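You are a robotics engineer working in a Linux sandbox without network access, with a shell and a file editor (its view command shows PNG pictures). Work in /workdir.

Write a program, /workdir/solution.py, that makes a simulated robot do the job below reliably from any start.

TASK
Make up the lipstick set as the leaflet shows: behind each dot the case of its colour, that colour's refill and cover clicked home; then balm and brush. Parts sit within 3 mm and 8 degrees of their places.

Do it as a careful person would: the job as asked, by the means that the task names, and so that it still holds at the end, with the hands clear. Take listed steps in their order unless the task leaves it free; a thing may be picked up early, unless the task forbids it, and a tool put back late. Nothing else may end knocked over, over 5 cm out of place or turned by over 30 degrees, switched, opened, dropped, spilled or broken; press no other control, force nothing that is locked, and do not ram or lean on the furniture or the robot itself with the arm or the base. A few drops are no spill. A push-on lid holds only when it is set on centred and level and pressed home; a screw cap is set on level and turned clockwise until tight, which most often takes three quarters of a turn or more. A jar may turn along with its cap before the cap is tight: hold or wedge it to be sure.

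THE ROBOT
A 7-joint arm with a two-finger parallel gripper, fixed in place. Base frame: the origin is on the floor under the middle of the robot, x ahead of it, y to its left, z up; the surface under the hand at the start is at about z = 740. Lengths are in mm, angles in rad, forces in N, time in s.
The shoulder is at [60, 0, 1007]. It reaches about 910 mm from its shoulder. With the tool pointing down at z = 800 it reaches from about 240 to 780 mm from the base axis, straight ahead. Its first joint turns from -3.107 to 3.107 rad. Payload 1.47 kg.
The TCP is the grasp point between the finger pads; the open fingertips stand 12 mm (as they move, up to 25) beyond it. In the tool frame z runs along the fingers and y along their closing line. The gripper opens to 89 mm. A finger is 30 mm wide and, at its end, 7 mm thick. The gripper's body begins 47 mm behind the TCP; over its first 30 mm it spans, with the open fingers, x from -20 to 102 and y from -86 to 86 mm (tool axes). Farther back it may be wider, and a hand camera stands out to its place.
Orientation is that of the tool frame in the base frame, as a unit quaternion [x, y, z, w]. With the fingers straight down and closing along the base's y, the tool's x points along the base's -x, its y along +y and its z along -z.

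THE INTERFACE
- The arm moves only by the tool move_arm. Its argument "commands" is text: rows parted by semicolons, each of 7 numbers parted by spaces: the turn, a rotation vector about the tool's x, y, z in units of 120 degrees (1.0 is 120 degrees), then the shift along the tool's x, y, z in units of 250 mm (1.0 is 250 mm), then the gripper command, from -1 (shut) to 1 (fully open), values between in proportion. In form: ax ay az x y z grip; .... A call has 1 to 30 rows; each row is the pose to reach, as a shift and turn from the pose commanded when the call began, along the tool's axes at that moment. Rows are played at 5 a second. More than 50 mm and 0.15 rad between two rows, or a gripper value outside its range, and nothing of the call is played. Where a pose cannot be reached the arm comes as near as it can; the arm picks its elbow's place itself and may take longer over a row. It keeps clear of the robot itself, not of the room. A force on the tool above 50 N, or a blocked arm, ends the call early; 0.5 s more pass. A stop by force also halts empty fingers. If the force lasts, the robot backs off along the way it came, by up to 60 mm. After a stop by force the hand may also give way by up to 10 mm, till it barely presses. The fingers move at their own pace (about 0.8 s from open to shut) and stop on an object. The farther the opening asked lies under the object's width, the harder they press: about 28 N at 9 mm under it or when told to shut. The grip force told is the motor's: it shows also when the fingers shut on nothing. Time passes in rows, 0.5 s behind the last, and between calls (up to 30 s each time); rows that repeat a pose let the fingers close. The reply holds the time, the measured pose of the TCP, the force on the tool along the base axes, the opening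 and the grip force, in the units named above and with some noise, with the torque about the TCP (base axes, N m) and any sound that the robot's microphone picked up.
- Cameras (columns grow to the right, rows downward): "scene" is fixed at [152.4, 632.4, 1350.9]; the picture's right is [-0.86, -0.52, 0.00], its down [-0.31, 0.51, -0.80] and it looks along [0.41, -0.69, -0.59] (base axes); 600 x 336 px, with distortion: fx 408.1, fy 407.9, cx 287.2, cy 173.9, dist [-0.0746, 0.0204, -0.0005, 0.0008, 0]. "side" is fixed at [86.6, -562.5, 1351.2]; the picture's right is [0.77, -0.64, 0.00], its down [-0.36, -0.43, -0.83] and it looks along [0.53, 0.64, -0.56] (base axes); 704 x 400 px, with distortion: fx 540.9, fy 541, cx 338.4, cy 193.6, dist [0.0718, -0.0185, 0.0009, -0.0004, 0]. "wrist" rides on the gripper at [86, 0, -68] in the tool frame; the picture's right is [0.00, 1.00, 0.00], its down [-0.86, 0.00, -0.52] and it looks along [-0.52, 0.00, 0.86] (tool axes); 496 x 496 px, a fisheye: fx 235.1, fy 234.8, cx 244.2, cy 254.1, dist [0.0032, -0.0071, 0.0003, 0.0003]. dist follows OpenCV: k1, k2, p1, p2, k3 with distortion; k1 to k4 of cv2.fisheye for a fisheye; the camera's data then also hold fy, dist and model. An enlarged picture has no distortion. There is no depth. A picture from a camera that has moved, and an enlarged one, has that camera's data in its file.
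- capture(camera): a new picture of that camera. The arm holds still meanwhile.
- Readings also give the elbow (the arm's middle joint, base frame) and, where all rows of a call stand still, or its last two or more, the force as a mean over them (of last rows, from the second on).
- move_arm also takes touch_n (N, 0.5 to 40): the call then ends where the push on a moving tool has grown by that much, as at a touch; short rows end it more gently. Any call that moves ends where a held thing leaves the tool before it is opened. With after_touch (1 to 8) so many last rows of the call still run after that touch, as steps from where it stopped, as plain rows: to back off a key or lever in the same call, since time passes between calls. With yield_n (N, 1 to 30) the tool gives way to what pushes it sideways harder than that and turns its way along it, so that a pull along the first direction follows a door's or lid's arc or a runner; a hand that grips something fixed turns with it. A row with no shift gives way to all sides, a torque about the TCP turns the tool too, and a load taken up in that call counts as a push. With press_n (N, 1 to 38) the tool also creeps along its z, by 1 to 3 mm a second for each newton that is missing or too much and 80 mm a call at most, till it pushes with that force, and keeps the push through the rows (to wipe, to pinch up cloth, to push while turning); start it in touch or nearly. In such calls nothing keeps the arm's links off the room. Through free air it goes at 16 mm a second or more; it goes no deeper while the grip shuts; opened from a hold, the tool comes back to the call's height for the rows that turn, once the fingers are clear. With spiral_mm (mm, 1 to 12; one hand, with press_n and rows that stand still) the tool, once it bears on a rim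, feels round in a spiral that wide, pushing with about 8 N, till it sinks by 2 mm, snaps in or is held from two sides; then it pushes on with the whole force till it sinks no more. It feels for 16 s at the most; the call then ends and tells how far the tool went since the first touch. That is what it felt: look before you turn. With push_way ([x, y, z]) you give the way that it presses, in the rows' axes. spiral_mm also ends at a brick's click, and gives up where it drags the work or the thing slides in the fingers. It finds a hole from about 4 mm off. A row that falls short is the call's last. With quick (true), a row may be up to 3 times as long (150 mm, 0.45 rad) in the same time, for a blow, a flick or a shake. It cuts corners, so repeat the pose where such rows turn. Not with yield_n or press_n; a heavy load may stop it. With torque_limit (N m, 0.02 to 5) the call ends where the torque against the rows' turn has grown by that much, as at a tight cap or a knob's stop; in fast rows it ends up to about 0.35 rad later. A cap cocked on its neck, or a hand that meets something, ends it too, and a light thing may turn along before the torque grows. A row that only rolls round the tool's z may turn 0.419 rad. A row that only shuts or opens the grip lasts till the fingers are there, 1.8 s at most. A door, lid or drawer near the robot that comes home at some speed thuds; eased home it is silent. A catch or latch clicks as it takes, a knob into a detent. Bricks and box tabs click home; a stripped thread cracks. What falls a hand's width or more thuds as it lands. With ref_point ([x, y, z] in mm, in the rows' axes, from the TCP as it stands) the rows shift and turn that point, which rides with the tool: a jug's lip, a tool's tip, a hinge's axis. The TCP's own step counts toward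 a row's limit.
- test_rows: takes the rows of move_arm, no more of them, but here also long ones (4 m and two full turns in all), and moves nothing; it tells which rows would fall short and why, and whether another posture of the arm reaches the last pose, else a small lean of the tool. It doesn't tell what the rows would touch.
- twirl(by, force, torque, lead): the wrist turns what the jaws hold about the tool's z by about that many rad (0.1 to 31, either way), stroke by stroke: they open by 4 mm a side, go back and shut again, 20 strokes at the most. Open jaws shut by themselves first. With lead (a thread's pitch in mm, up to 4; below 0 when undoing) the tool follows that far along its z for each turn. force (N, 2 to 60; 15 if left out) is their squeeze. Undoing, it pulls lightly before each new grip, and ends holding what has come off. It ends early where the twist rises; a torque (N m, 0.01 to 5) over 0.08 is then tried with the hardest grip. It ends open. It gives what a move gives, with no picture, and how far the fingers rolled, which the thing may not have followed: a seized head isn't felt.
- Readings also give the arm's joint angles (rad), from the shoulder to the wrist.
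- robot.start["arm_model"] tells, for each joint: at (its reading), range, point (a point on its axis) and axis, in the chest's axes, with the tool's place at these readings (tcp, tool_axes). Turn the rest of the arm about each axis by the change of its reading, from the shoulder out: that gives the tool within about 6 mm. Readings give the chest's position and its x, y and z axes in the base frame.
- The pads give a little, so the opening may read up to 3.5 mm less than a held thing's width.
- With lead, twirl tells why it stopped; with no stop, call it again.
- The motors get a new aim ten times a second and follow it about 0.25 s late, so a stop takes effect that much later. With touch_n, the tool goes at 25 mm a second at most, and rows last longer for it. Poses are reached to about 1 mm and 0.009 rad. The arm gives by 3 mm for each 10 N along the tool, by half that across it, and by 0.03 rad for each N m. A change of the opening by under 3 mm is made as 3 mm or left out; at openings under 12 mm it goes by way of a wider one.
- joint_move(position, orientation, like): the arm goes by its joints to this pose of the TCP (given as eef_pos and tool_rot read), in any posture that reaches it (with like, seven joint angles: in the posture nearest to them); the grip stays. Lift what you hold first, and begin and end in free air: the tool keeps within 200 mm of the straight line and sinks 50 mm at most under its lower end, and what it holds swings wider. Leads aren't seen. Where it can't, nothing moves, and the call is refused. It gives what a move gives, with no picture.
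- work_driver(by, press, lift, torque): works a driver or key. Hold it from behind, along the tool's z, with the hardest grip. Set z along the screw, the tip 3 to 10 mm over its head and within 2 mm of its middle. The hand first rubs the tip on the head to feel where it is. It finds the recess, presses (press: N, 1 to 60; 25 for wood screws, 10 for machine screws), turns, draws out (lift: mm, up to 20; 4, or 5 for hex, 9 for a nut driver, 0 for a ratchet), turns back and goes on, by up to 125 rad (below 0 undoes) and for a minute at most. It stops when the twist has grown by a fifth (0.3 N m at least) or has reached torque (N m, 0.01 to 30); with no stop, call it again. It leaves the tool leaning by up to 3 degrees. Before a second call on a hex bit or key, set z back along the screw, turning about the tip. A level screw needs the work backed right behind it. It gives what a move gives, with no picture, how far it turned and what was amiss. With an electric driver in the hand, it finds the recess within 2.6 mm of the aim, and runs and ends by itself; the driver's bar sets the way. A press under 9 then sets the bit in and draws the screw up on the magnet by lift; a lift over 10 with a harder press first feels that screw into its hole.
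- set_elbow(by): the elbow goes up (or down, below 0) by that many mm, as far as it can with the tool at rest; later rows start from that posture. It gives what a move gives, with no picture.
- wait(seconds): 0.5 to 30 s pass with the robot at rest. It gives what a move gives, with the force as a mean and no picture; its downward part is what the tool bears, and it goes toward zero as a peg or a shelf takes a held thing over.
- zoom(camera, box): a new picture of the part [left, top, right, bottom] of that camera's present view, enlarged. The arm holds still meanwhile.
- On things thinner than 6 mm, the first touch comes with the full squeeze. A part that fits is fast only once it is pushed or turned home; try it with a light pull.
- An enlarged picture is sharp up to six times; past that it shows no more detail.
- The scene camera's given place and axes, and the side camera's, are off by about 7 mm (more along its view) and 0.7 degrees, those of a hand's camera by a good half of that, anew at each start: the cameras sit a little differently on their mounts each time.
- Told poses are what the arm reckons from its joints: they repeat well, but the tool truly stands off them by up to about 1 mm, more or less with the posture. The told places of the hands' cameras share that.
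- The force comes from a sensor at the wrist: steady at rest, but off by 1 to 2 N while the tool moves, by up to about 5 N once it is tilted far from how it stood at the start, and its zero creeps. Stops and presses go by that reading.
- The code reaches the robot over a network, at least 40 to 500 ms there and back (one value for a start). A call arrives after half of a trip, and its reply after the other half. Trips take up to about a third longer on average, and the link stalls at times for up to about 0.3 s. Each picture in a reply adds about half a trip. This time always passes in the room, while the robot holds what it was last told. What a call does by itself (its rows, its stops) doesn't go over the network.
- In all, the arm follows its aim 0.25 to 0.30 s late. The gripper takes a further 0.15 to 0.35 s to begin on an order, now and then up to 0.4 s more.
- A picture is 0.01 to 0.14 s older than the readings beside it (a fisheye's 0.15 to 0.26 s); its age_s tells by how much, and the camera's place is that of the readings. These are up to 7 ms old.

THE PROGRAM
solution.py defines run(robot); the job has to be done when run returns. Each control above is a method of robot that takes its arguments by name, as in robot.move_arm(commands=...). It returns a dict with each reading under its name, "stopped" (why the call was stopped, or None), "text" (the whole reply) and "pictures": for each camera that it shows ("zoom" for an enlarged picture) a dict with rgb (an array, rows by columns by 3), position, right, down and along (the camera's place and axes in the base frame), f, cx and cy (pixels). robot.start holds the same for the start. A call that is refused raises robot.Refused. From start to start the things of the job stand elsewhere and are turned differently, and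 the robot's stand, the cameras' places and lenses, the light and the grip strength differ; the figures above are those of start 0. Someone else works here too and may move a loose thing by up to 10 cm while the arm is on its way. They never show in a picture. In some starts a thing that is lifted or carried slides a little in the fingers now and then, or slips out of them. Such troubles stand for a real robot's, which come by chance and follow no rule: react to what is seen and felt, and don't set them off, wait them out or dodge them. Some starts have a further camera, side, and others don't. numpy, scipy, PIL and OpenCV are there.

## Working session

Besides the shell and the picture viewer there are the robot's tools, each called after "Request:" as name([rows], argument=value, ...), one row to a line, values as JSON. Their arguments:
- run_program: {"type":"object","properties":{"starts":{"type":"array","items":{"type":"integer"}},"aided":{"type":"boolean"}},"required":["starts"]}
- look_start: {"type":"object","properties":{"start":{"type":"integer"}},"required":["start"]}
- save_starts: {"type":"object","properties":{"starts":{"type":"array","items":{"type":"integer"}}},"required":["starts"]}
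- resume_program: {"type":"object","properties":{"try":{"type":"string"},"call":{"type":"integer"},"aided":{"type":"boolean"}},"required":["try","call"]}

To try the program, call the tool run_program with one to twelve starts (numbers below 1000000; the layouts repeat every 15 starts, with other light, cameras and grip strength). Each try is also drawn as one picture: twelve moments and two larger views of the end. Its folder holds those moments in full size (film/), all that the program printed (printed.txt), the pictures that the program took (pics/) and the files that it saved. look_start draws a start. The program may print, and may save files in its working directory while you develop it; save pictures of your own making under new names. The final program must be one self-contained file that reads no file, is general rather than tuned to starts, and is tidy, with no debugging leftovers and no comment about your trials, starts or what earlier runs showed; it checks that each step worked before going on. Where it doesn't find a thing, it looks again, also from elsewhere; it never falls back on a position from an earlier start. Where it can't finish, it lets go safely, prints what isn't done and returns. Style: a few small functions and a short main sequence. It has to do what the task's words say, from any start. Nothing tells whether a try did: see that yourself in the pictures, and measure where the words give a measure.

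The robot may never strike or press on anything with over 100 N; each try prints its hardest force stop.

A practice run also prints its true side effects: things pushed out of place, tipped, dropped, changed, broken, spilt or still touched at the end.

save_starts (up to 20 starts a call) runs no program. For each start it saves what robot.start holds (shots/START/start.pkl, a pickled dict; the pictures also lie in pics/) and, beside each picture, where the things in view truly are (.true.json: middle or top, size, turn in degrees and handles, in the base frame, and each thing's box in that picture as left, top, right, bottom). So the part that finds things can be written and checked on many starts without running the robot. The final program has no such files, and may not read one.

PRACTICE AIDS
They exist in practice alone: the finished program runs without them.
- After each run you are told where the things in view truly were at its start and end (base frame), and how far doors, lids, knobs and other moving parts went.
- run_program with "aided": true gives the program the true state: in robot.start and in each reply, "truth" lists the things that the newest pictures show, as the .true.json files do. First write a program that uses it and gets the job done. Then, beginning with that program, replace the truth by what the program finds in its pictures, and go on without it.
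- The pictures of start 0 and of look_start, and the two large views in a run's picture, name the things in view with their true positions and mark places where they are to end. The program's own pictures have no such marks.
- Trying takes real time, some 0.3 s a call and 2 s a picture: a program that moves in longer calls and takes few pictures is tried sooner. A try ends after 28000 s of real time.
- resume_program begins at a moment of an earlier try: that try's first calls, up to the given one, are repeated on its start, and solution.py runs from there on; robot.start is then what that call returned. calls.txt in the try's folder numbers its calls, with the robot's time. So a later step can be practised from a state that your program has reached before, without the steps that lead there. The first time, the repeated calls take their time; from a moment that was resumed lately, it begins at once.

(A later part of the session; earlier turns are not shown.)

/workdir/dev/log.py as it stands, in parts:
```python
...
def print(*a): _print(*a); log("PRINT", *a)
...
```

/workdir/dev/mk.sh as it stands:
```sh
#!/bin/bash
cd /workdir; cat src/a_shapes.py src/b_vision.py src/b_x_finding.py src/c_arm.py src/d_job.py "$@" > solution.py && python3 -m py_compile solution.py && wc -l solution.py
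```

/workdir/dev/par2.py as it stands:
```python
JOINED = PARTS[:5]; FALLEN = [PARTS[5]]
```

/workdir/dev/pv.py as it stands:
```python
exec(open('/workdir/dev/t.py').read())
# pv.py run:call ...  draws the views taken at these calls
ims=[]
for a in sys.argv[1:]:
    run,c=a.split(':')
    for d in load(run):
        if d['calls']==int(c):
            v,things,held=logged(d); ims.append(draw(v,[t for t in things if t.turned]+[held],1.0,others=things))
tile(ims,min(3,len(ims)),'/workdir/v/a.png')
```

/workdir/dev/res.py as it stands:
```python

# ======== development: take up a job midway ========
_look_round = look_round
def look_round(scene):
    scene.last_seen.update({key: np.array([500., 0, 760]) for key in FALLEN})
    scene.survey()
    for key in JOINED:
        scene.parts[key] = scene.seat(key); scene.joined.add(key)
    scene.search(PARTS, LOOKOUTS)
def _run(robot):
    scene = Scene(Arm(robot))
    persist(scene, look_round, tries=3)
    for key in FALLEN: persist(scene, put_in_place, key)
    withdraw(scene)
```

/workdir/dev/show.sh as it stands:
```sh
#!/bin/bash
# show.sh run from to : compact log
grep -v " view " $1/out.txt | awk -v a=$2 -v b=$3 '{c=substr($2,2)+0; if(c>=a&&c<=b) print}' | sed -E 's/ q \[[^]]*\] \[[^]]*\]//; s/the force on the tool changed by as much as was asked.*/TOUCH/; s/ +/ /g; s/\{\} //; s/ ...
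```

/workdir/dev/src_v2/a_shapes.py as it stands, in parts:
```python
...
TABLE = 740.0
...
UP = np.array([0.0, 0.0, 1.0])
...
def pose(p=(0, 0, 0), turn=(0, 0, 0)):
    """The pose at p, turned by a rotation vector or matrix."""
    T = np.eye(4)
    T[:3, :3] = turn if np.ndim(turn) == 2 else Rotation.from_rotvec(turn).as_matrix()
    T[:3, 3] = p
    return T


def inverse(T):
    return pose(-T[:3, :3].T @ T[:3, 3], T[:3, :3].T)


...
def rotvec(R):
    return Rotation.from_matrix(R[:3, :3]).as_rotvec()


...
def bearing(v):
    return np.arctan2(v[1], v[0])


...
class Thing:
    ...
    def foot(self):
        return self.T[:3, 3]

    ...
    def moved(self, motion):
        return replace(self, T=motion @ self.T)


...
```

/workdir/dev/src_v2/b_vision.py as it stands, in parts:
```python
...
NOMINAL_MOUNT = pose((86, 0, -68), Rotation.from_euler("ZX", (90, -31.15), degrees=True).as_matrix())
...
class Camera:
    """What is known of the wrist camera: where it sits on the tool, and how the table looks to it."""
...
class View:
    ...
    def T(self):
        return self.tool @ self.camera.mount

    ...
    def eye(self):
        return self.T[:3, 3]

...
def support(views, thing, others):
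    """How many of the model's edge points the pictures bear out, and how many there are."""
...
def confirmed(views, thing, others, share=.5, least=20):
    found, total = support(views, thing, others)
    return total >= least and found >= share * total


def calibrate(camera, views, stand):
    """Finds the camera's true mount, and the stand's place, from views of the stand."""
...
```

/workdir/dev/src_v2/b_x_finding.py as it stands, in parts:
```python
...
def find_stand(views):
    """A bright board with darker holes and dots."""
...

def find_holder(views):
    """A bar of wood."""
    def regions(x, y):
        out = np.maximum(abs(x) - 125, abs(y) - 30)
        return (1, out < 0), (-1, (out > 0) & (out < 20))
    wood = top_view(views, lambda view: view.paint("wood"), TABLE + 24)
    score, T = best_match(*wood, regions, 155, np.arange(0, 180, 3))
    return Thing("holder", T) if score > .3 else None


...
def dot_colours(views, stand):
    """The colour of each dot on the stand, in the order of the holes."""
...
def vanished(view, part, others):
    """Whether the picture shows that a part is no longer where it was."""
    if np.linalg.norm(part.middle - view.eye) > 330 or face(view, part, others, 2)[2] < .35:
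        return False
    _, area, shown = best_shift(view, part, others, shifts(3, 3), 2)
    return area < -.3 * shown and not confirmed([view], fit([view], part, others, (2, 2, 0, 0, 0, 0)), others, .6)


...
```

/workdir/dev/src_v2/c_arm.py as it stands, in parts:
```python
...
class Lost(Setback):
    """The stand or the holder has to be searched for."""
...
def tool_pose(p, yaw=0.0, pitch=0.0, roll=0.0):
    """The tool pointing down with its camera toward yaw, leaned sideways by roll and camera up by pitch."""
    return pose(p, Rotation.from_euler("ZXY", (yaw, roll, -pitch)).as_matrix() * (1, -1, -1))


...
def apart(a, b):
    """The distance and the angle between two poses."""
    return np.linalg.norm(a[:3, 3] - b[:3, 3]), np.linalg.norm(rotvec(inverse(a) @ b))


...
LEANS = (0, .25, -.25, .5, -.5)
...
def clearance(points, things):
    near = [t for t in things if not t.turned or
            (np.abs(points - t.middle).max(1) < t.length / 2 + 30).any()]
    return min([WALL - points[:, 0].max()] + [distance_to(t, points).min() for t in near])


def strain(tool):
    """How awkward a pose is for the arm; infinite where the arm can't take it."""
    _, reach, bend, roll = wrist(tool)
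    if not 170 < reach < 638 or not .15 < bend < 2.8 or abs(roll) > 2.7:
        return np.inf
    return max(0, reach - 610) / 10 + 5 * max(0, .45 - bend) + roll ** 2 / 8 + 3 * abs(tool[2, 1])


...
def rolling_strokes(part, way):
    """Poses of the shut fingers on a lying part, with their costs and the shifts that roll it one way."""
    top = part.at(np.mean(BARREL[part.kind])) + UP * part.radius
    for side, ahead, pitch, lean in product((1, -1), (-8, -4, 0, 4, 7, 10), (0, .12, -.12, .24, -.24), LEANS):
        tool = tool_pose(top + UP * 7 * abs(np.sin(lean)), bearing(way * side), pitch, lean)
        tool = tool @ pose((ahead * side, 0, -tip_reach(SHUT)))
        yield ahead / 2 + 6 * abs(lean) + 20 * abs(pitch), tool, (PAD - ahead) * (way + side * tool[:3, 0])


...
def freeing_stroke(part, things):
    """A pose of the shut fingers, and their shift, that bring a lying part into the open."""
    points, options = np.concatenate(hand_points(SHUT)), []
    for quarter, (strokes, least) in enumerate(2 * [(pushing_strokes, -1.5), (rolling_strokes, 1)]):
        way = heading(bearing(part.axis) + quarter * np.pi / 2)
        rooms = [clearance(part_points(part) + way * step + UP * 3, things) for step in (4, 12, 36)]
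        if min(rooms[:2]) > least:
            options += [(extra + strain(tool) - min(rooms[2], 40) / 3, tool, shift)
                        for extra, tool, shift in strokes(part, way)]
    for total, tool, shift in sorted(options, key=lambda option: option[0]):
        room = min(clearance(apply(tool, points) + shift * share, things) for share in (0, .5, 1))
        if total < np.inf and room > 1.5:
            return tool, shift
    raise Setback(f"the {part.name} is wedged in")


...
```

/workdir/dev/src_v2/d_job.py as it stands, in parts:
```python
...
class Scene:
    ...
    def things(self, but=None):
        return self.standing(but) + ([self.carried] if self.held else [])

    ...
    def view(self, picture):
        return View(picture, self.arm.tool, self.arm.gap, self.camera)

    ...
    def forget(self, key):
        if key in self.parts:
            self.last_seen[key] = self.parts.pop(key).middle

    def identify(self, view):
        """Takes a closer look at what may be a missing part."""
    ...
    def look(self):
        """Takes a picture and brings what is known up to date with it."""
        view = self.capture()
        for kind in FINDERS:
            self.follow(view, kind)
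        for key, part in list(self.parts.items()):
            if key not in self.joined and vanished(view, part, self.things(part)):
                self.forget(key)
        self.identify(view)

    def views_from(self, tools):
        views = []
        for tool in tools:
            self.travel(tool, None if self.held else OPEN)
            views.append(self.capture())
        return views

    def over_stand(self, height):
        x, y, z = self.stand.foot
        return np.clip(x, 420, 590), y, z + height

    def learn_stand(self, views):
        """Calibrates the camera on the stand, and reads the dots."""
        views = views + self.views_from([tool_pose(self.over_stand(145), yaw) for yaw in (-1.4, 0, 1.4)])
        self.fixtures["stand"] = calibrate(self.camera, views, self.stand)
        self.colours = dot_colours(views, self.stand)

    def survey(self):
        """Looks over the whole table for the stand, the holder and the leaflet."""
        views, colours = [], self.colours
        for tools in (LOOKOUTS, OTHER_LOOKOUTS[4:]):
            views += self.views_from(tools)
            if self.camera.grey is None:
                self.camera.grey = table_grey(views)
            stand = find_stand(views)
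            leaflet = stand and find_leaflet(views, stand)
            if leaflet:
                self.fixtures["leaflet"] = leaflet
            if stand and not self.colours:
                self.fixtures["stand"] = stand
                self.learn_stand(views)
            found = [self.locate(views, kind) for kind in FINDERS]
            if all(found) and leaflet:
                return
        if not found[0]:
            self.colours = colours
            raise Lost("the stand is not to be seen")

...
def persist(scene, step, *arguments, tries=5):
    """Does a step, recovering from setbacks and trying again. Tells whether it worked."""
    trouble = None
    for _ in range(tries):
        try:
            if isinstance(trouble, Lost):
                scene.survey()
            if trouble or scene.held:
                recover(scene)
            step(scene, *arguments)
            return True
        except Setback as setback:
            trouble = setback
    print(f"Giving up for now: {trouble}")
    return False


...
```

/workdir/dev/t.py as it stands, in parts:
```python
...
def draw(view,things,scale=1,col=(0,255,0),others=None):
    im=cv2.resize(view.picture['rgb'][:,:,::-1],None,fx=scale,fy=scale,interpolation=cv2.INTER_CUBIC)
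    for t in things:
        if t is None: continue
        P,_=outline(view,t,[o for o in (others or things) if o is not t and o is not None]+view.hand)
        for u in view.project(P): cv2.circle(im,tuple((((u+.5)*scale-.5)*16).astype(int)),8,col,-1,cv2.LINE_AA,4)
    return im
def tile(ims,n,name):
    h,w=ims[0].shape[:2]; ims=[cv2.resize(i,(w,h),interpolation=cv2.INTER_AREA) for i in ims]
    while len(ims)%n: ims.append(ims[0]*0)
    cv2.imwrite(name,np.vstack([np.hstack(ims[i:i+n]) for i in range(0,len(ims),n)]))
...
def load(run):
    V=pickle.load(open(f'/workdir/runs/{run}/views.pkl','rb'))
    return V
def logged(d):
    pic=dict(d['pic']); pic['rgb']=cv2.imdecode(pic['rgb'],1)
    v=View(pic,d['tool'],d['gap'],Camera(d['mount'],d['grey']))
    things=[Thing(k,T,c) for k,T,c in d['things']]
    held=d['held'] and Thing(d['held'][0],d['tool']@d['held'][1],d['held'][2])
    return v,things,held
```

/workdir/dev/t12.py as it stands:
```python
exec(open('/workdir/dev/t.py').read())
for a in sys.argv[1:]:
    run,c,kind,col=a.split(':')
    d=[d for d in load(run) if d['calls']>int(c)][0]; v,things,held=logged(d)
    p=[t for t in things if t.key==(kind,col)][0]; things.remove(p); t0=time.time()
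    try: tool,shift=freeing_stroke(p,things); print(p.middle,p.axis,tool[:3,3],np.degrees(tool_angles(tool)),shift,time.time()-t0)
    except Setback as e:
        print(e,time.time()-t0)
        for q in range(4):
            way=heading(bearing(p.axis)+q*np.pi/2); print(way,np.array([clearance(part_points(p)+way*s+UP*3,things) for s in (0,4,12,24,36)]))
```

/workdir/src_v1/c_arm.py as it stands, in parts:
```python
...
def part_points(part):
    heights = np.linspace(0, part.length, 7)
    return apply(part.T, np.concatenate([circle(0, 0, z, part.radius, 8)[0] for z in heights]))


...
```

```bash
cd /workdir; python3 dev/pv.py 032_start127:762 032_start130:214 032_start130:213; dev/show.sh runs/032_start130 487 548 150 | grep -vE "mv [23] \[" | head -50; dev/show.sh runs/032_start127 671 690 150
```

```text
 842.7 c487 SETBACK TEST DROP red cover
 847.9 c491 seen red cover [746.16 48.84 750.5 ] [-0.83 0.55 0. ] True [1134.87 0.82 0.93] err [-0.84 0.84 0.5 ] tilt 90
 847.9 c491 SETBACK no grip reaches the red cover
 858.3 c492 mv 13 [748.8 51.8 871.5] [56.2 -0. -0.3] F [-0.1 -0.3 -0.6] g 32.0 0.0 
 858.3 c494 seen red cover [746.5 47.92 750.5 ] [-0.83 0.55 0. ] True [1086.87 0.81 0.98] err [-0.5 -0.08 0.5 ] tilt 90
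 861.4 c495 mv 4 [749.2 51.2 871.7] [56.2 0. -0.4] F [-0.1 -0.4 -0.7] g 0.0 22.9 
 865.6 c496 mv 18 {touch_n: 4.0} [749.5 51. 791.3] [56.7 -0. -0.3] F [-0.2 -0.1 -0.6] g 0.0 22.8 
 867.4 c497 mv 7 {touch_n: 3.5} [749.7 51.3 784.8] [56.7 -0. -0.3] F [ 0.2 -0.5 0.4] g 0.0 23.4 stopped in row 6: TOUCH
 871.7 c499 mv 13 {touch_n: 10.0} [761.9 69.9 784.7] [56.7 -0.1 -0.4] F [ 0.4 -0.8 2.3] g 0.0 22.3 
 871.7 c499 forget (cover, red)
 874.6 c503 seen red cover [750.25 53.39 750.5 ] [-0.83 0.56 0. ] True [927.49 0.78 0.95] err [-0.75 -0.61 -0.5 ] tilt 90
 874.6 c503 SETBACK no grip reaches the red cover
 883.0 c504 mv 6 [750.8 53.1 871.6] [55.7 0. 0.3] F [-0.4 0.1 -0.8] g 32.0 0.1 
 883.0 c506 seen red cover [750.46 53.81 750.5 ] [-0.83 0.56 0. ] True [1049.92 0.79 0.99] err [-0.54 -0.19 -0.5 ] tilt 90
 886.1 c507 mv 4 [748.7 49.9 871.3] [55.7 0. 0.3] F [ 0.1 0. -0.7] g 0.0 23.0 
 890.1 c508 mv 17 {touch_n: 4.0} [748.8 49.8 791.2] [55.9 -0.2 -0. ] F [-0.3 -0.4 -0.8] g 0.0 22.7 
 892.0 c509 mv 7 {touch_n: 3.5} [749.1 50.4 785.1] [55.9 -0.2 -0. ] F [-0.6 -0.5 -0.3] g 0.0 22.0 stopped in row 7: TOUCH
 897.8 c511 mv 21 {touch_n: 10.0} [770.7 82.8 784.7] [55.9 -0.3 0. ] F [ 0.2 -0.6 1.6] g 0.0 22.8 
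 897.8 c511 forget (cover, red)
 900.8 c515 seen red cover [760.72 68.6 750.5 ] [-0.82 0.57 0. ] True [930.53 0.78 0.94] err [-0.28 -0.4 0.5 ] tilt 90
 900.8 c515 == PLAN red cover [760.72 68.6 750.5 ] [145. -5. -0.] (->, array([540. , -40. , 750.5]), array([0.08, 1. , 0. ])) cost 3.1
 906.6 c516 mv 16 [760.7 69.1 827.2] [145.4 -4.7 -0. ] F [-0.2 -0.2 -1. ] g 32.0 0.1 
 906.6 c518 seen red cover [761.96 69.03 750.5 ] [-0.83 0.56 0. ] True [1196.1 0.89 0.96] err [0.96 0.03 0.5 ] tilt 90
 911.2 c520 mv 12 {touch_n: 4.0} [761.4 69. 773.4] [145.6 -5. -0.1] F [-1.5 -0.2 0.4] g 31.7 0.1 
 912.5 c521 mv 4 {touch_n: 3.5} [762.4 69.4 773. ] [145.6 -5.2 -0.3] F [-0.8 -0.6 0.5] g 32.0 0.0 stopped in row 4: TOUCH
 913.5 c522 SETBACK the fingers met something
 914.9 c524 == PLAN red cover [761.96 69.03 750.5 ] [146. -5. -0.] (->, array([540. , -40. , 750.5]), array([0.08, 1. , 0. ])) cost 2.7
 917.1 c525 mv 4 [762.1 69.5 827.9] [145.6 -5.1 -0.3] F [ 0. -0.2 -1. ] g 32.0 0.0 
 917.1 c527 seen red cover [762.13 69.08 750.5 ] [-0.83 0.57 0. ] True [1136.04 0.87 0.94] err [1.13 0.08 0.5 ] tilt 90
 922.0 c529 mv 13 {touch_n: 4.0} [762.1 69.1 773.6] [145.6 -5.1 -0.1] F [ 0. -0.2 -0.9] g 32.0 0.1 
 923.4 c530 mv 5 {touch_n: 3.5} [761.9 69.3 771.9] [145.7 -5.1 -0.2] F [-0.9 -0.3 -0.6] g 32.0 0.0 stopped in row 4: TOUCH
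 924.4 c531 SETBACK the fingers met something
 925.7 c533 == PLAN red cover [762.13 69.08 750.5 ] [146. -5. 0.] (->, array([540. , -40. , 750.5]), array([0.08, 1. , 0. ])) cost 2.7
 927.8 c534 mv 4 [761.5 69.6 827.8] [145.7 -5. 0. ] F [ 0.1 -0.2 -0.9] g 32.0 0.1 
 927.8 c536 seen red cover [761.94 69.12 750.5 ] [-0.83 0.56 0. ] True [1183.62 0.89 0.96] err [0.94 0.12 0.5 ] tilt 90
 932.6 c538 mv 13 {touch_n: 4.0} [761.2 69. 773.3] [145.7 -5. 0. ] F [ 0. -0.2 -0.8] g 32.0 0.1 
 934.1 c539 mv 4 {touch_n: 3.5} [761.3 69.4 770.5] [145.7 -4.9 0. ] F [-0.8 0. -0.5] g 31.7 0.1 stopped in row 4: TOUCH
 935.1 c540 SETBACK the fingers met something
 936.3 c542 == PLAN red cover [761.94 69.12 750.5 ] [146. -5. 0.] (->, array([540. , -40. , 750.5]), array([0.08, 1. , 0. ])) cost 2.7
 938.7 c543 mv 4 [761.3 69.3 827.3] [145.7 -5. 0. ] F [-0.2 -0.4 -1.1] g 32.0 0.1 
 938.7 c545 seen red cover [761.93 69.49 750.5 ] [-0.82 0.57 0. ] True [1179.32 0.88 0.97] err [0.93 0.49 0.5 ] tilt 90
 943.5 c547 mv 13 {touch_n: 4.0} [761.4 69.5 773.5] [145.7 -5. 0. ] F [-0.2 -0.3 -0.6] g 32.0 0.1 
 945.0 c548 mv 4 {touch_n: 3.5} [761.3 69.7 770.1] [145.7 -5. 0. ] F [-1.2 -0.2 -0.1] g 31.7 0.2 stopped in row 4: TOUCH
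1263.1 c671 mv 3 [ 393.1 -160.1 897.4] [-59.8 -0.1 -0.1] F [ 0.2 -0.3 -0.1] g 0.0 18.5 
1263.1 c671 SETBACK TEST DROP orange cover
1268.4 c673 mv 2 [ 393.2 -160.1 897.4] [-59.8 -0.1 -0.1] F [ 0.1 -0.3 0. ] g 32.0 0.0 
1268.4 c675 seen orange cover [ 394.85 -160.26 814.51] [0. 0. 1.] True [793.55 0.82 0.82] err [-1.15 0.74 -1.49] tilt 0
1268.4 c675 == PLAN orange cover [ 394.85 -160.26 814.51] [-60. -0. 0.] -> seat cost 0.0
1271.9 c676 mv 4 [ 395.3 -160. 878.5] [-60.1 -0. 0. ] F [ 0.1 -0.4 0.2] g 32.0 0.1 
1271.9 c678 seen orange cover [ 393.99 -159.03 814.51] [0. 0. 1.] True [828.41 0.86 0.74] err [-2.01 1.97 -1.49] tilt 0
1273.7 c679 mv 2 [ 394.2 -159.1 878.6] [-60.1 -0.1 0.1] F [ 0.2 -0.4 0.1] g 32.0 0.2 
1276.1 c680 mv 9 {touch_n: 4.0} [ 394.2 -158.9 841.1] [-60.1 -0.1 0.1] F [ 0.1 -0.4 0.1] g 32.0 0.2 
1277.6 c681 mv 4 {touch_n: 3.5} [ 394.6 -158.8 835.1] [-60.1 -0. 0. ] F [ 0. -0.4 0.1] g 32.0 0.1 
1277.6 c681 forget (cover, orange)
1279.5 c682 mv 3 [ 394.6 -158.8 835.1] [-60.1 -0. 0. ] F [ 0. -0.5 0.1] g 20.8 22.7 
1280.5 c683 mv 2 [ 394.6 -159.1 834.9] [-60.1 0.1 0.2] F [ 0.1 -0.1 3.4] g 20.8 22.6 
1281.6 c684 mv 2 [ 394.7 -159.1 834.7] [-60.1 0.3 0.3] F [-0.4 0. 8.9] g 20.8 22.7 
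1282.6 c685 mv 2 [ 394.6 -158.8 834.6] [-60.1 0.4 0.4] F [-0.4 -0.3 12.5] g 20.8 22.8 
1283.7 c686 mv 2 [ 393.9 -158.3 833.8] [-60.1 0.6 0.3] F [-0.6 -0.6 14.5] g 20.8 23.0 snap
1284.7 c687 mv 2 [ 393.7 -158.3 834.1] [-60.1 0.5 0.3] F [-0.3 -0.4 0.9] g 20.8 22.8 
1284.7 c687 pressed 14.4 snap
1286.6 c688 mv 3 [ 393.8 -158.2 834.1] [-60.1 0.5 0.3] F [ 0.2 -0.4 0. ] g 31.7 0.0 
1287.6 c689 mv 2 [ 394. -158.6 879. ] [-60.1 0.5 0.3] F [ 0. -0.4 0. ] g 31.7 0.1 
1287.6 c689 == PLAN red cover [636.75 330.44 762.51] [30. -0. 0.] -> seat cost 0.0
1292.1 c690 mv 18 [637.6 330.5 826.4] [29.9 -0.2 -0.2] F [ 0.1 -0.4 0. ] g 31.7 0.0 
```

View /workdir/v/a.png

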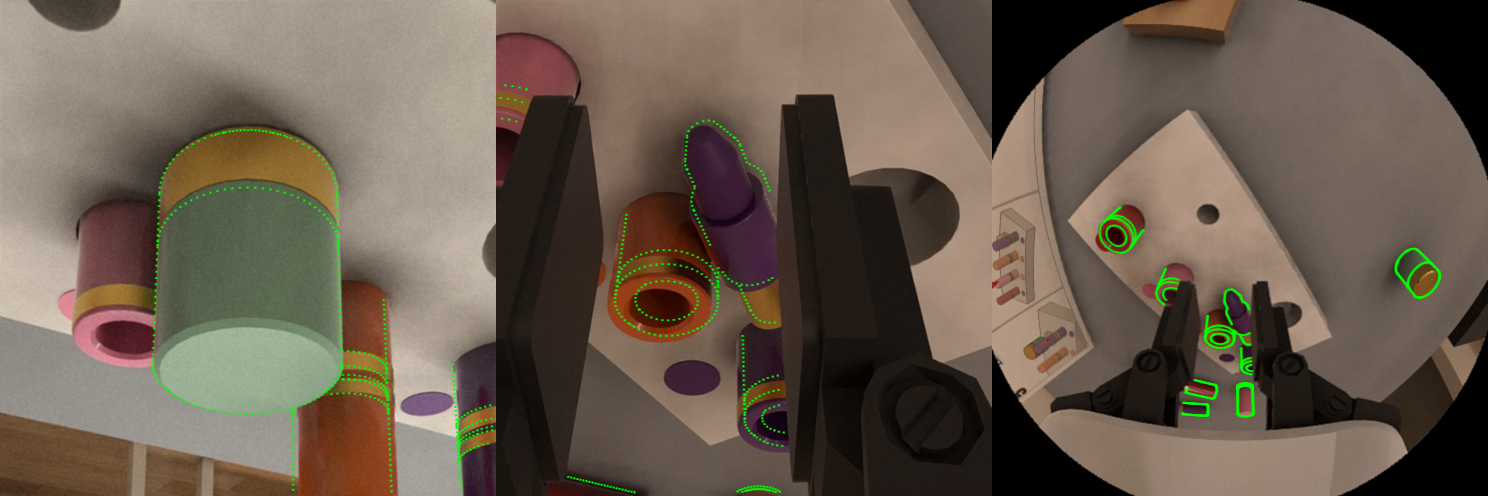

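```bash
cd /workdir; python3 dev/t12.py 032_start130:213:refill:purple 032_start130:214:refill:purple 032_start130:650:refill:purple
```

```text
[612.42  90.02 778.  ] [ 0.43 -0.9   0.  ] [627.98  46.15 802.5 ] [-82.01  -0.     0.  ] [-12.77  27.15   0.  ] 4.653539419174194
the purple refill is wedged in 2.845784902572632
[ 0.43 -0.9   0.  ] [-1.81 -1.59 -1.13 -1.99  3.  ]
[0.9  0.43 0.  ] [-1.81 -5.57 -7.96 -8.26  1.3 ]
[-0.43  0.9   0.  ] [-1.81 -1.9  -2.07 -7.96 -5.99]
[-0.9  -0.43  0.  ] [-1.81  2.1   3.    3.    3.  ]
the purple refill is wedged in 0.009220123291015625
[ 0.43 -0.9   0.  ] [-1.81 -1.59 -1.13 -1.99  3.  ]
[0.9  0.43 0.  ] [-1.81 -5.57 -7.96 -8.26  1.3 ]
[-0.43  0.9   0.  ] [-1.81 -1.9  -2.07 -7.96 -5.99]
[-0.9  -0.43  0.  ] [ -1.81   2.1   -4.93 -12.68 -12.68]
```

```bash
cd /workdir; python3 - <<'E'
p='src/c_arm.py'; s=open(p).read()
s=s.replace("product((1, -1), (-8, -4, 0, 4, 7, 10), (0, .12, -.12, .24, -.24), LEANS)","product((1, -1), (-8, -4, 0, 4, 7, 10, 12.5), (0, .12, -.12, .24, -.24), LEANS)")
s=s.replace('''        rooms = [clearance(part_points(part) + way * step + UP * 3, things) for step in (4, 12, 36)]
        if min(rooms[:2]) > least:
            options += [(extra + strain(tool) - min(rooms[2], 40) / 3, tool, shift)
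''','''        now, *soon, later = (clearance(part_points(part) + way * step + UP * 3, things) for step in (0, 4, 12, 36))
        if min(soon) > min(now, 0) + least:
            options += [(extra + strain(tool) - min(later, 40) / 3, tool, shift)
''')
open(p,'w').write(s)
p='src/d_job.py'; s=open(p).read()
old='''        for key, part in list(self.parts.items()):
            if key not in self.joined and vanished(view, part, self.things(part)):
                self.forget(key)
        self.identify(view)
'''
new='''        unseen = [part for key, part in self.parts.items()
                  if key not in self.joined and vanished(view, part, self.things(part))]
        for part in unseen:
            self.forget(part.key)
        self.identify(view)
        for part in unseen:
            if not vanished(view, part, self.things()):  # it is only hidden by what has just been found
                self.parts.setdefault(part.key, part)
'''
assert old in s
s=s.replace(old,new); open(p,'w').write(s)
E
awk 'length>120{print FILENAME": "FNR}' src/*.py
python3 dev/t12.py 032_start130:213:refill:purple 032_start130:214:refill:purple 029_start117:42:refill:orange 028_start115:34:refill:pink
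sed -n 208,212p runs/032_start130/calls.txt | cut -c1-80; sed -n 755,759p runs/032_start127/calls.txt | cut -c1-80
echo 'JOINED = []; FALLEN = [PARTS[4]]' > dev/par2.py; dev/mk.sh dev/log.py dev/par2.py dev/res.py
```

```text
[612.42  90.02 778.  ] [ 0.43 -0.9   0.  ] [600.89  85.16 810.5 ] [25.18 -0.    0.  ] [-5.43 -2.55  0.  ] 1.6046736240386963
[612.58  92.29 778.  ] [ 0.43 -0.9   0.  ] [601.07  87.39 810.5 ] [25.43 -0.    0.  ] [-5.42 -2.58  0.  ] 1.5755338668823242
[589.95 -67.82 748.  ] [ 0.96 -0.28  0.  ] [545.7  -73.19 773.47] [17.82 -0.   14.32] [28.76 -8.55  0.  ] 3.4512534141540527
[774.58 152.32 748.  ] [-0.17  0.99  0.  ] [770.78 163.2  781.07] [-170.44  -13.75   28.65] [-37.54  -8.58  -4.07] 0.734565019607544
208 342.9 s wait
209 344.6 s move_arm
210 344.7 s capture
211 345.0 s zoom
212 362.2 s move_arm
755 1400.4 s wait
756 1402.6 s move_arm
757 1402.7 s capture
758 1403.0 s zoom
759 1411.0 s zoom
1839 solution.py
```

Request:
resume_program(try="032_start130", call=210, aided=true)

```text
start 130: the program ran to its end; ended at 1000 s after 329 calls; force stops 0; side effects: none; picture: runs/033_start130/film.png
truly, at the start (base frame, mm): lipstick stand middle [634.0, 73.0, 755.0], turned 130.0 degrees; red lipstick case middle [517.0, 284.0, 760.0], turned -99.0 degrees; pink lipstick case middle [491.0, 125.0, 760.0], turned -99.0 degrees; orange lipstick case middle [531.0, 327.0, 760.0], turned -93.0 degrees; purple lipstick case middle [591.0, 219.0, 760.0], turned 142.0 degrees; lip brush middle [648.0, -319.0, 795.0], turned -98.0 degrees; lip balm pot middle [452.0, 46.0, 758.0], turned -9.0 degrees; red lipstick refill middle [667.0, -170.0, 775.0], turned -98.0 degrees; red lipstick cover middle [642.0, 277.0, 750.0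], turned -17.0 degrees; pink lipstick refill middle [654.0, -269.0, 775.0], turned -98.0 degrees; pink lipstick cover middle [578.0, 280.0, 762.0], turned -83.0 degrees; orange lipstick refill middle [674.0, -120.0, 775.0], turned -98.0 degrees; orange lipstick cover middle [719.0, 241.0, 762.0], turned -93.0 degrees; purple lipstick refill middle [661.0, -220.0, 775.0], turned -98.0 degrees; purple lipstick cover middle [650.0, 370.0, 750.0], turned 9.0 degrees
truly, at the end (base frame, mm): lipstick stand middle [633.0, 73.0, 755.0], turned 130.0 degrees; red lipstick case middle [693.0, 25.0, 772.0], turned -145.0 degrees; pink lipstick case middle [660.0, 63.0, 772.0], turned -128.0 degrees; orange lipstick case middle [628.0, 101.0, 772.0], turned -19.0 degrees; purple lipstick case middle [596.0, 139.0, 772.0], turned -175.0 degrees; lip brush middle [648.0, -319.0, 795.0], turned -98.0 degrees; lip balm pot middle [452.0, 46.0, 758.0], turned -9.0 degrees; red lipstick refill middle [667.0, -170.0, 775.0], turned -98.0 degrees; red lipstick cover middle [642.0, 277.0, 750.0], turned -17.0 degrees; pink lipstick refill middle [654.0, -269.0, 775.0], turned -98.0 degrees; pink lipstick cover middle [578.0, 280.0, 762.0], turned -83.0 degrees; orange lipstick refill middle [674.0, -120.0, 775.0], turned -98.0 degrees; orange lipstick cover middle [719.0, 241.0, 762.0], turned -93.0 degrees; purple lipstick refill middle [526.0, 263.0, 748.0], turned 123.0 degrees; purple lipstick cover middle [650.0, 370.0, 750.0], turned 9.0 degrees; refill holder middle [661.0, -220.0, 752.0], turned -98.0 degrees
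c39 no grip reaches the purple refill
c51 no grip reaches the purple refill
c83 the holder is not where it was
c95 the holder is not where it was
c173 it does not go in
c249 it does not go in
c328 it is not in its seat
Giving up for now: it is not in its seat
clock 1000 cpu 116 views 99
```

```bash
cd /workdir; grep -vE " mv | view " runs/033_start130/out.txt | sed -E 's/ +/ /g; s/array//g; s/np.float64//g' | awk '{c=substr($2,2)+0; if(c==16|| (c>=60&&c<=180)) print}' | cut -c1-260 | head -70
```

```text
 373.7 c16 locate stand True [632.86 78.8 740. ]
 373.7 c16 locate holder True [ 660.5 -213.7 740. ]
 373.7 c16 survey {'leaflet': (([865.15, 15.93, 871.86]), (-90.4)), 'stand': (([632.86, 78.8 , 740. ]), (130.2)), 'holder': (([ 660.5, -213.7, 740. ]), (82.5))} ['purple', 'orange', 'pink', 'red'] [1.59 0.02 5.75]
 471.5 c63 seen purple refill [602.09 91.16 778. ] [ 0.42 -0.91 0. ] True [676.09 0.76 0.91] err [-2.91 5.16 0. ] tilt 90
 471.5 c63 == PLAN purple refill [602.09 91.16 778. ] [-65. -0. 0.] ('->', ([540., -40., 748.]), ([0.08, 1. , 0. ])) cost 5.3
 479.2 c65 locate stand True [638.31 75.77 740. ]
 479.2 c66 seen purple refill [609.21 89.67 778. ] [ 0.42 -0.91 0. ] True [716.17 0.87 0.89] err [ 4.21 3.67 -0. ] tilt 90
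 485.4 c69 forget ('refill', 'purple')
 494.6 c74 locate stand True [627.76 74.15 740. ]
 494.6 c75 grip purple refill foot [-56.36 -0. 18.1 ] -> [-56.32 0.15 18.11] turn [-0. 0. -0.] [-252.7 0.33 0.17] err [0.39 2.39 0.62] tilt 90
 505.9 c80 == PLAN purple refill [539.89 -39.81 748. ] [-95. 45. -0.] ('->', ([520. , -40. , 767.51]), ([0., 0., 1.])) cost 0.8
 513.1 c83 locate holder False [ 660.5 -213.7 740. ]
 513.1 c83 SETBACK the holder is not where it was
 526.7 c91 locate stand True [632.7 78.66 740. ]
 526.7 c91 locate holder True [ 660.53 -213.63 740. ]
 526.7 c91 survey {'leaflet': (([855.31, 16.84, 871.86]), (-90.5)), 'stand': (([632.7 , 78.66, 740. ]), (130.2)), 'holder': (([ 660.53, -213.63, 740. ]), (82.5))} ['purple', 'orange', 'pink', 'red'] [1.59 0.02 5.75]
 530.7 c93 == PLAN purple refill [539.89 -39.81 748. ] [-95. 45. -0.] ('->', ([540. , -40. , 767.51]), ([0., 0., 1.])) cost 0.8
 536.7 c95 locate holder False [ 660.53 -213.63 740. ]
 536.7 c95 SETBACK the holder is not where it was
 550.2 c103 locate stand True [632.75 78.73 740. ]
 550.2 c103 locate holder True [ 660.46 -213.86 740. ]
 550.2 c103 survey {'leaflet': (([855.68, 16.33, 871.86]), (-90.5)), 'stand': (([632.75, 78.73, 740. ]), (130.2)), 'holder': (([ 660.46, -213.86, 740. ]), (82.6))} ['purple', 'orange', 'pink', 'red'] [1.59 0.02 5.75]
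 553.9 c105 == PLAN purple refill [539.89 -39.81 748. ] [-95. 45. -0.] ('->', ([540. , -40. , 767.51]), ([0., 0., 1.])) cost 0.8
 566.1 c111 seen purple refill [544.94 -41.33 748. ] [0.08 1. 0. ] True [854.16 0.85 0.92] err [4.94 0.67 0. ] tilt 90
 572.4 c114 forget ('refill', 'purple')
 579.3 c119 grip purple refill foot [10.38 -0. 40.8 ] -> [10.62 -0.03 40.8 ] turn [-0. 0. 0.] [-324.33 0.41 0.17] err [-0.03 0.39 0.46] tilt 0
 590.0 c124 == PLAN purple refill [539.97 -39.51 767.51] [-0. -0. 0.] -> seat cost 0.0
 593.8 c127 seen purple refill [539.05 -34.5 767.51] [0. 0. 1.] True [703.46 0.92 0.99] err [-0.95 5.5 -0.49] tilt 0
 599.6 c130 forget ('refill', 'purple')
 605.1 c135 grip purple refill foot [-0.15 -0. 46.3 ] -> [-0.15 -0.02 46.3 ] turn [-0. -0. 0.] [-253.27 0.44 0.08] err [-1.51 0.42 -0.59] tilt 0
 611.0 c140 grip purple refill foot [-0.15 -0.02 46.3 ] -> [ 0.09 -0.02 46.3 ] turn [-0. 0. -0.] [-244.48 0.47 0.05] err [-1.19 -0.01 -0.69] tilt 0
 611.0 c140 mouth [593.33 144.39 792. ] stand [631.07 78.02 740. ] foot [595.86 146.05 801.8 ]
 616.3 c144 grip purple refill foot [ 0.09 -0.02 46.3 ] -> [-0.21 0.01 46.3 ] turn [-0. 0. -0.] [-246.5 0.46 0.06] err [-1.27 0.18 -0.49] tilt 0
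 616.3 c144 mouth [593.19 144.43 792. ] stand [631.16 78.17 740. ] foot [592.78 144.24 799. ]
 639.6 c150 grip purple refill foot [-0.21 0.01 46.3 ] -> [-0.14 -0.01 46.3 ] turn [-0. -0. 0.] [-312.49 0.41 0.05] err [-1.17 -0.14 -0.29] tilt 3
 639.6 c150 mouth [592.61 143.84 792. ] stand [631.09 78.26 740. ] foot [588.92 143.98 799.2 ]
 663.0 c156 grip purple refill foot [-0.14 -0.01 46.3 ] -> [-0.19 -0.04 46.3 ] turn [0. 0. 0.] [-337.59 0.36 0.1 ] err [-1.79 0.04 -0.39] tilt 10
 663.0 c156 mouth [593.23 144.24 792. ] stand [631.13 78.37 740. ] foot [589.37 144.11 799.1 ]
 689.6 c165 grip purple refill foot [-0.19 -0.04 46.3 ] -> [-0.39 -0. 46.3 ] turn [-0. -0. -0.] [-358.67 0.35 0.1 ] err [-1.8 -0.25 -1.19] tilt 18
 689.6 c165 mouth [592.98 143.86 792. ] stand [631.05 78.03 740. ] foot [589.29 141.82 799.3 ]
 716.0 c173 SETBACK it does not go in
 719.5 c177 grip purple refill foot [-0.39 -0. 46.3 ] -> [-0.13 -0.02 46.3 ] turn [ 0. 0. -0.] [-376.79 0.36 0.04] err [-2.33 -0.39 -1.39] tilt 21
```

```bash
cd /workdir; for r in runs/03[12]_* runs/026_* runs/027_*; do grep -m1 -h " survey " $r/out.txt | sed -E "s/.*\] (\[[^]]*\])$/\1/" | tr '\n' ' '; echo -n "${r#runs/} ; "; done; echo
cat > dev/t13.py <<'E'
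exec(open('/workdir/dev/t.py').read())
def first_views(run):
    V=load(run); cam=Camera(NOMINAL_MOUNT,V[-1]['grey']); out=[]
    for d in V[:7]:
        v,_,_=logged(d); v.camera=cam; out.append(v)
    return cam,out
if __name__=='__main__':
  for run in sys.argv[1:]:
    cam,views=first_views(run); s=find_stand(views[:4]); print(run,'first',s.foot,np.degrees(bearing(s.T[:,0])))
    for k in range(3):
        s=calibrate(cam,views,s); M=inverse(NOMINAL_MOUNT)@cam.mount
        print('  ',s.foot,np.degrees(bearing(s.T[:,0])).round(1),M[:3,3],np.degrees(rotvec(M)),[ '%.2f'%(lambda a:a[0]/max(a[1],1))(support([v],s,[])) for v in views])
        if k==0: tile([draw(v,[s],1.0) for v in views[4:7]],3,'/workdir/v/a.png')
E
python3 dev/t13.py 032_start130 033_start130
```

```text
[ 0.69  2.32 -0.42] 031_start113 ; [-1.14  4.49 -4.97] 031_start118 ; [ 3.45  0.15 -7.57] 031_start119 ; [ 1.22 -2.76 -0.13] 031_start120 ; [-0.68  3.78  2.81] 031_start121 ; [ 1.93 -2.22  3.73] 031_start122 ; [-3.44  1.87 -4.23] 031_start123 ; [0.79 1.96 6.14] 031_start124 ; [ 0.81  1.01 -0.88] 032_start125 ; [ 3.06 -0.91 -5.37] 032_start126 ; [ 0.48 -0.72  6.65] 032_start127 ; [-5.78 -1.54 -1.26] 032_start129 ; [6.33 0.11 5.85] 032_start130 ; [ 0.58 -2.06 -0.71] 032_start131 ; [-1.04 -0.56 -0.51] 026_start105 ; [-0.28 -0.41  4.03] 026_start106 ; [-3.67 -1.88  4.29] 026_start107 ; [-5.35 -0.19 -7.15] 026_start108 ; [-1.83 -0.63 -5.  ] 026_start109 ; [-0.67 -1.53 -3.58] 026_start110 ; [ 2.26 -2.73  3.03] 026_start111 ; [-1.67  0.47  3.24] 026_start112 ; [ 0.67  2.62 -0.42] 027_start113 ; [ 2.1   2.3  -0.15] 027_start114 ; [ 4.7  -1.22 -0.69] 027_start115 ; [-1.42 -3.8  -3.29] 027_start116 ; [ 4.05  0.85 -2.51] 027_start117 ; 
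032_start130 first [640.  81. 740.] 132.0
   [633.34  74.01 740.  ] 129.9 [6.33 0.11 5.85] [-0.68 -0.13  0.24] ['1.00', '1.00', '1.00', '1.00', '0.99', '1.00', '0.98']
   [633.34  74.01 740.  ] 129.9 [6.35 0.09 5.86] [-0.68 -0.14  0.24] ['1.00', '1.00', '1.00', '1.00', '0.99', '1.00', '0.98']
   [633.34  74.01 740.  ] 129.9 [6.35 0.08 5.86] [-0.68 -0.14  0.24] ['1.00', '1.00', '1.00', '1.00', '0.99', '1.00', '0.98']
033_start130 first [637.  81. 740.] 132.0
   [632.84  78.69 740.  ] 130.2 [1.59 0.02 5.75] [-0.65 -0.28  0.35] ['0.89', '0.81', '0.86', '1.00', '0.24', '0.82', '0.22']
   [632.53  73.13 740.  ] 130.2 [6.78 0.39 5.83] [-0.65 -0.25  0.37] ['0.90', '0.80', '0.86', '1.00', '0.81', '0.83', '0.82']
   [632.53  73.13 740.  ] 130.2 [6.79 0.4  5.84] [-0.64 -0.25  0.36] ['0.90', '0.80', '0.87', '1.00', '0.81', '0.82', '0.82']
```

View /workdir/v/a.png

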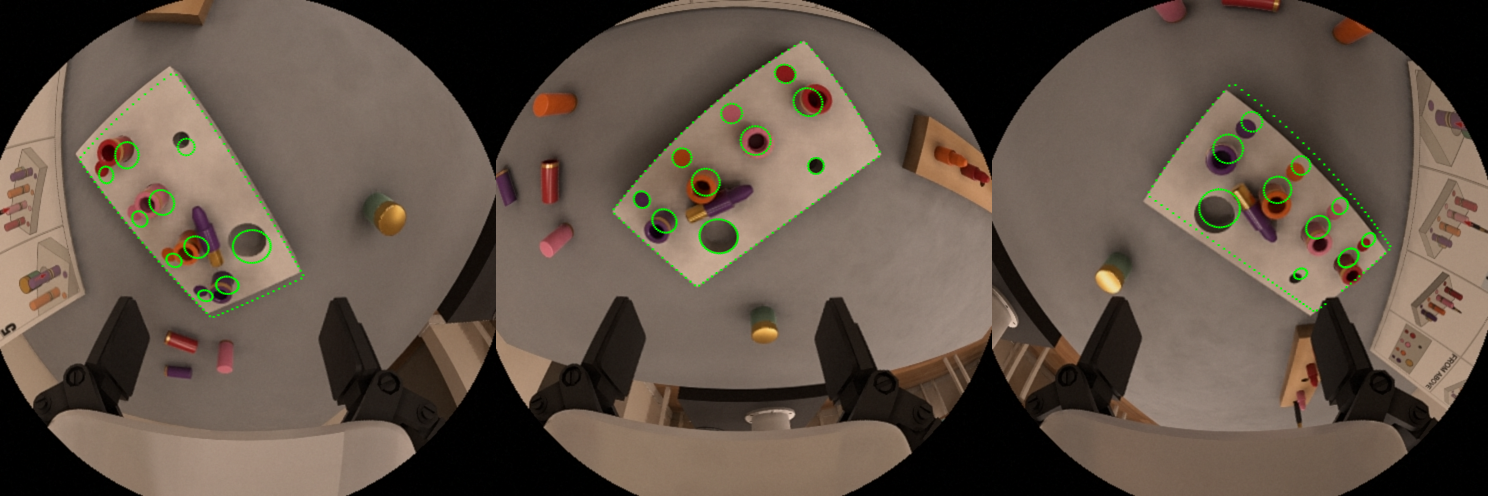

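```bash
cd /workdir; cat > dev/t14.py <<'E'
exec(open('/workdir/dev/t13.py').read().split("if __name__")[0])
rng=np.random.default_rng(int(sys.argv[1])); res=[]
for run in sorted(glob.glob('/workdir/runs/'+sys.argv[2])):
    run=run.split('/')[-1]
    cam,views=first_views(run); s=find_stand(views[:4])
    for k in range(2): s=calibrate(cam,views,s)
    true=cam.mount.copy(); line_=[]
    sup0=min((lambda a:a[0]/max(a[1],1))(support([v],s,[])) for v in views[4:])
    for trial in range(5):
        err=np.r_[rng.normal(0,5.5,3),rng.normal(0,.01,3)]
        cam.mount=true@pose(err[:3],err[3:]); s=find_stand(views[:4]); e=[]
        for k in range(4):
            s=calibrate(cam,views,s); e.append(apart(true,cam.mount)[0])
        sup=min((lambda a:a[0]/max(a[1],1))(support([v],s,[])) for v in views[4:])
        res.append(e)
        if e[0]>.5: print('   ',run,err[:3].round(1),np.round(e,1),round(sup,2))
    print(run,round(sup0,2),end='; ',flush=True)
print('\nfail by pass',(np.array(res)>.5).sum(0),len(res))
E
(timeout 560 python3 dev/t14.py 1 '031_*' > /tmp/a.txt &  timeout 560 python3 dev/t14.py 2 '026_*' > /tmp/b.txt; wait); cat /tmp/a.txt /tmp/b.txt
```

```text
    031_start113 [1.9 4.5 1.8] [6.5 0.  0.  0. ] 1.0
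    031_start113 [-14.9 -10.4  -1. ] [15.6 15.6 15.6 15.6] 0.11
031_start113 1.0;     031_start118 [11.6 -6.1 -2.1] [15.3 15.3 15.5 15.4] 0.08
    031_start118 [-2.8 -9.1  0.9] [14.5 14.5 14.6 14.6] 0.11
    031_start118 [3.3 4.9 1.8] [4.8 0.  0.  0. ] 0.99
031_start118 0.99; 031_start119 1.0;     031_start120 [ 9.6 -0.6 -3.8] [8.6 7.  0.  0. ] 0.99
031_start120 0.99;     031_start121 [  8.4  -8.4 -13.6] [14.6 13.4 13.3 13.3] 0.1
    031_start121 [-6.9  3.2 -4.6] [5.5 0.  0.  0. ] 1.0
    031_start121 [ 0.  -6.2 -6. ] [7.6 5.8 0.  0. ] 1.0
031_start121 1.0;     031_start122 [-9.2  4.6 -3.2] [9.  9.2 8.6 6. ] 0.14
031_start122 0.97;     031_start123 [  5.3 -14.9   0.2] [15.3 16.  16.  16. ] 0.12
    031_start123 [ 3.  -5.9 10.1] [11.1  5.6  0.   0. ] 0.99
    031_start123 [-3.7 -0.1 -7. ] [4.3 0.  0.  0. ] 0.99
031_start123 0.99;     031_start124 [-6.3 -4.1  2. ] [4.1 0.  0.  0. ] 0.97
031_start124 0.97; 
fail by pass [14  9  6  6] 40
    026_start105 [-5.6  4.3 11.3] [15.8 15.8 15.9 15.9] 0.12
026_start105 1.0;     026_start106 [-4.2 -5.9 -3.1] [4.4 0.  0.  0. ] 1.0
    026_start106 [-10.3   6.2   5.7] [12.8 12.7 12.5 12.5] 0.08
026_start106 1.0;     026_start107 [ -8.4 -13.4   6.6] [15.5 15.6 15.5 15.5] 0.09
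026_start107 1.0;     026_start108 [10.3 -5.8  5.3] [10.3  8.2  6.9  0. ] 0.95
    026_start108 [ 4.9 -0.9 -5.3] [4.9 0.  0.  0. ] 0.94
026_start108 0.94;     026_start109 [ 7.3 -4.4  3. ] [16. 16. 16. 16.] 0.09
026_start109 1.0;     026_start110 [ -1.1 -11.7   4.1] [9.2 9.2 9.1 9.1] 0.09
026_start110 0.99;     026_start111 [  8.  -10.3   2.8] [10.7 10.6 10.6 10.6] 0.07
026_start111 1.0;     026_start112 [ -2.7 -10.5   3.6] [12.8 12.9 12.9 12.9] 0.06
    026_start112 [ 6.2 -3.2 -2.6] [14.2 14.2 14.3 14.2] 0.09
026_start112 0.99; 
fail by pass [11  9  9  8] 40
```

```bash
cd /workdir; python3 - <<'E'
p='src/b_x_finding.py'; s=open(p).read()
s=s.replace('''def find_holder(views):''','''def centre_camera(camera, views):
    """Shifts the camera on the tool till views from above agree on the stand's place. Gives the stand."""
    stands = [find_stand([view]) for view in views]
    if not all(stands):
        return None
    rows = np.concatenate([np.hstack([np.eye(2), -view.tool[:2, :2]]) for view in views])
    x, y, *shift = np.linalg.lstsq(rows, np.concatenate([stand.foot[:2] for stand in stands]), rcond=None)[0]
    camera.mount = pose((*shift, 0)) @ camera.mount
    return stands[1].moved(pose((x, y, TABLE) - stands[1].foot))


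def find_holder(views):''')
open(p,'w').write(s)
p='src/d_job.py'; s=open(p).read()
a=s.index('        views = views + self.views_from([tool_pose(self.over_stand(145)'); b=s.index('    def survey')
s=s[:a]+'''        close = self.views_from([tool_pose(self.over_stand(145), yaw) for yaw in (-1.4, 0, 1.4)])
        stand = centre_camera(self.camera, close)
        for _ in range(2):
            stand = stand and calibrate(self.camera, views + close, stand)
        if not stand or not all(confirmed([view], stand, [], .6) for view in close):
            self.camera.mount = NOMINAL_MOUNT
            raise Lost("the pictures of the stand do not agree")
        self.fixtures["stand"], self.colours = stand, dot_colours(views + close, stand)

'''+s[b:]
s=s.replace("            if isinstance(trouble, Lost):\n","            if isinstance(trouble, Lost) or trouble and not scene.colours:\n")
open(p,'w').write(s)
s=open('dev/t14.py').read()
s=s.replace("cam.mount=true@pose(err[:3],err[3:]); s=find_stand(views[:4]); e=[]","cam.mount=true@pose(err[:3],err[3:]); s=centre_camera(cam,views[4:]); e=[]\n        if not s: print('NONE',run,err); continue")
s=s.replace("for k in range(4):","for k in range(2):")
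open('dev/t14.py','w').write(s)
E
export OMP_NUM_THREADS=1; (timeout 560 python3 dev/t14.py 1 '031_*' > /tmp/a.txt &  timeout 560 python3 dev/t14.py 2 '026_*' > /tmp/b.txt; wait); cat /tmp/a.txt /tmp/b.txt
```

```text
031_start113 1.0; 031_start118 0.99; 031_start119 1.0; 031_start120 0.99; 031_start121 1.0; 031_start122 0.97; 031_start123 0.99; 031_start124 0.97; 
fail by pass [0 0] 40
026_start105 1.0; 026_start106 1.0; 026_start107 1.0; 026_start108 0.94; 026_start109 1.0; 026_start110 0.99; 026_start111 1.0; 026_start112 0.99; 
fail by pass [0 0] 40
```

```bash
cd /workdir; for r in 031_start113 031_start118 031_start119 032_start125; do grep -m1 -h " survey " runs/$r/out.txt | cut -c1-100; done; sed -i 's/rng.normal(0,5.5,3),rng.normal(0,.01,3)/rng.normal(0,8,3),rng.normal(0,.016,3)/' dev/t14.py; export OMP_NUM_THREADS=1; (timeout 560 python3 dev/t14.py 3 '03[23]_*' > /tmp/a.txt &  timeout 560 python3 dev/t14.py 4 '027_*' > /tmp/b.txt; wait); cat /tmp/a.txt /tmp/b.txt
```

```text
  28.4 c16 survey {'leaflet': (array([769.93,  13.5 , 871.86]), np.float64(-90.1)), 'stand': (array(
  29.1 c16 survey {'leaflet': (array([811.35,  81.29, 871.86]), np.float64(-80.7)), 'stand': (array(
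  32.7 c16 survey {'leaflet': (array([823.86,   6.7 , 871.86]), np.float64(-92.8)), 'stand': (array(
  30.0 c16 survey {'leaflet': (array([ 774.91, -173.38,  871.86]), np.float64(-93.9)), 'stand': (arr
032_start125 1.0; 032_start126 1.0; 032_start127 1.0; 032_start129 1.0; 032_start130 0.98; 032_start131 1.0; 033_start130 0.81; 
fail by pass [0 0] 35
027_start113 1.0; 027_start114 1.0; 027_start115 0.99; 027_start116 1.0; 027_start117 1.0; 
fail by pass [0 0] 25
```

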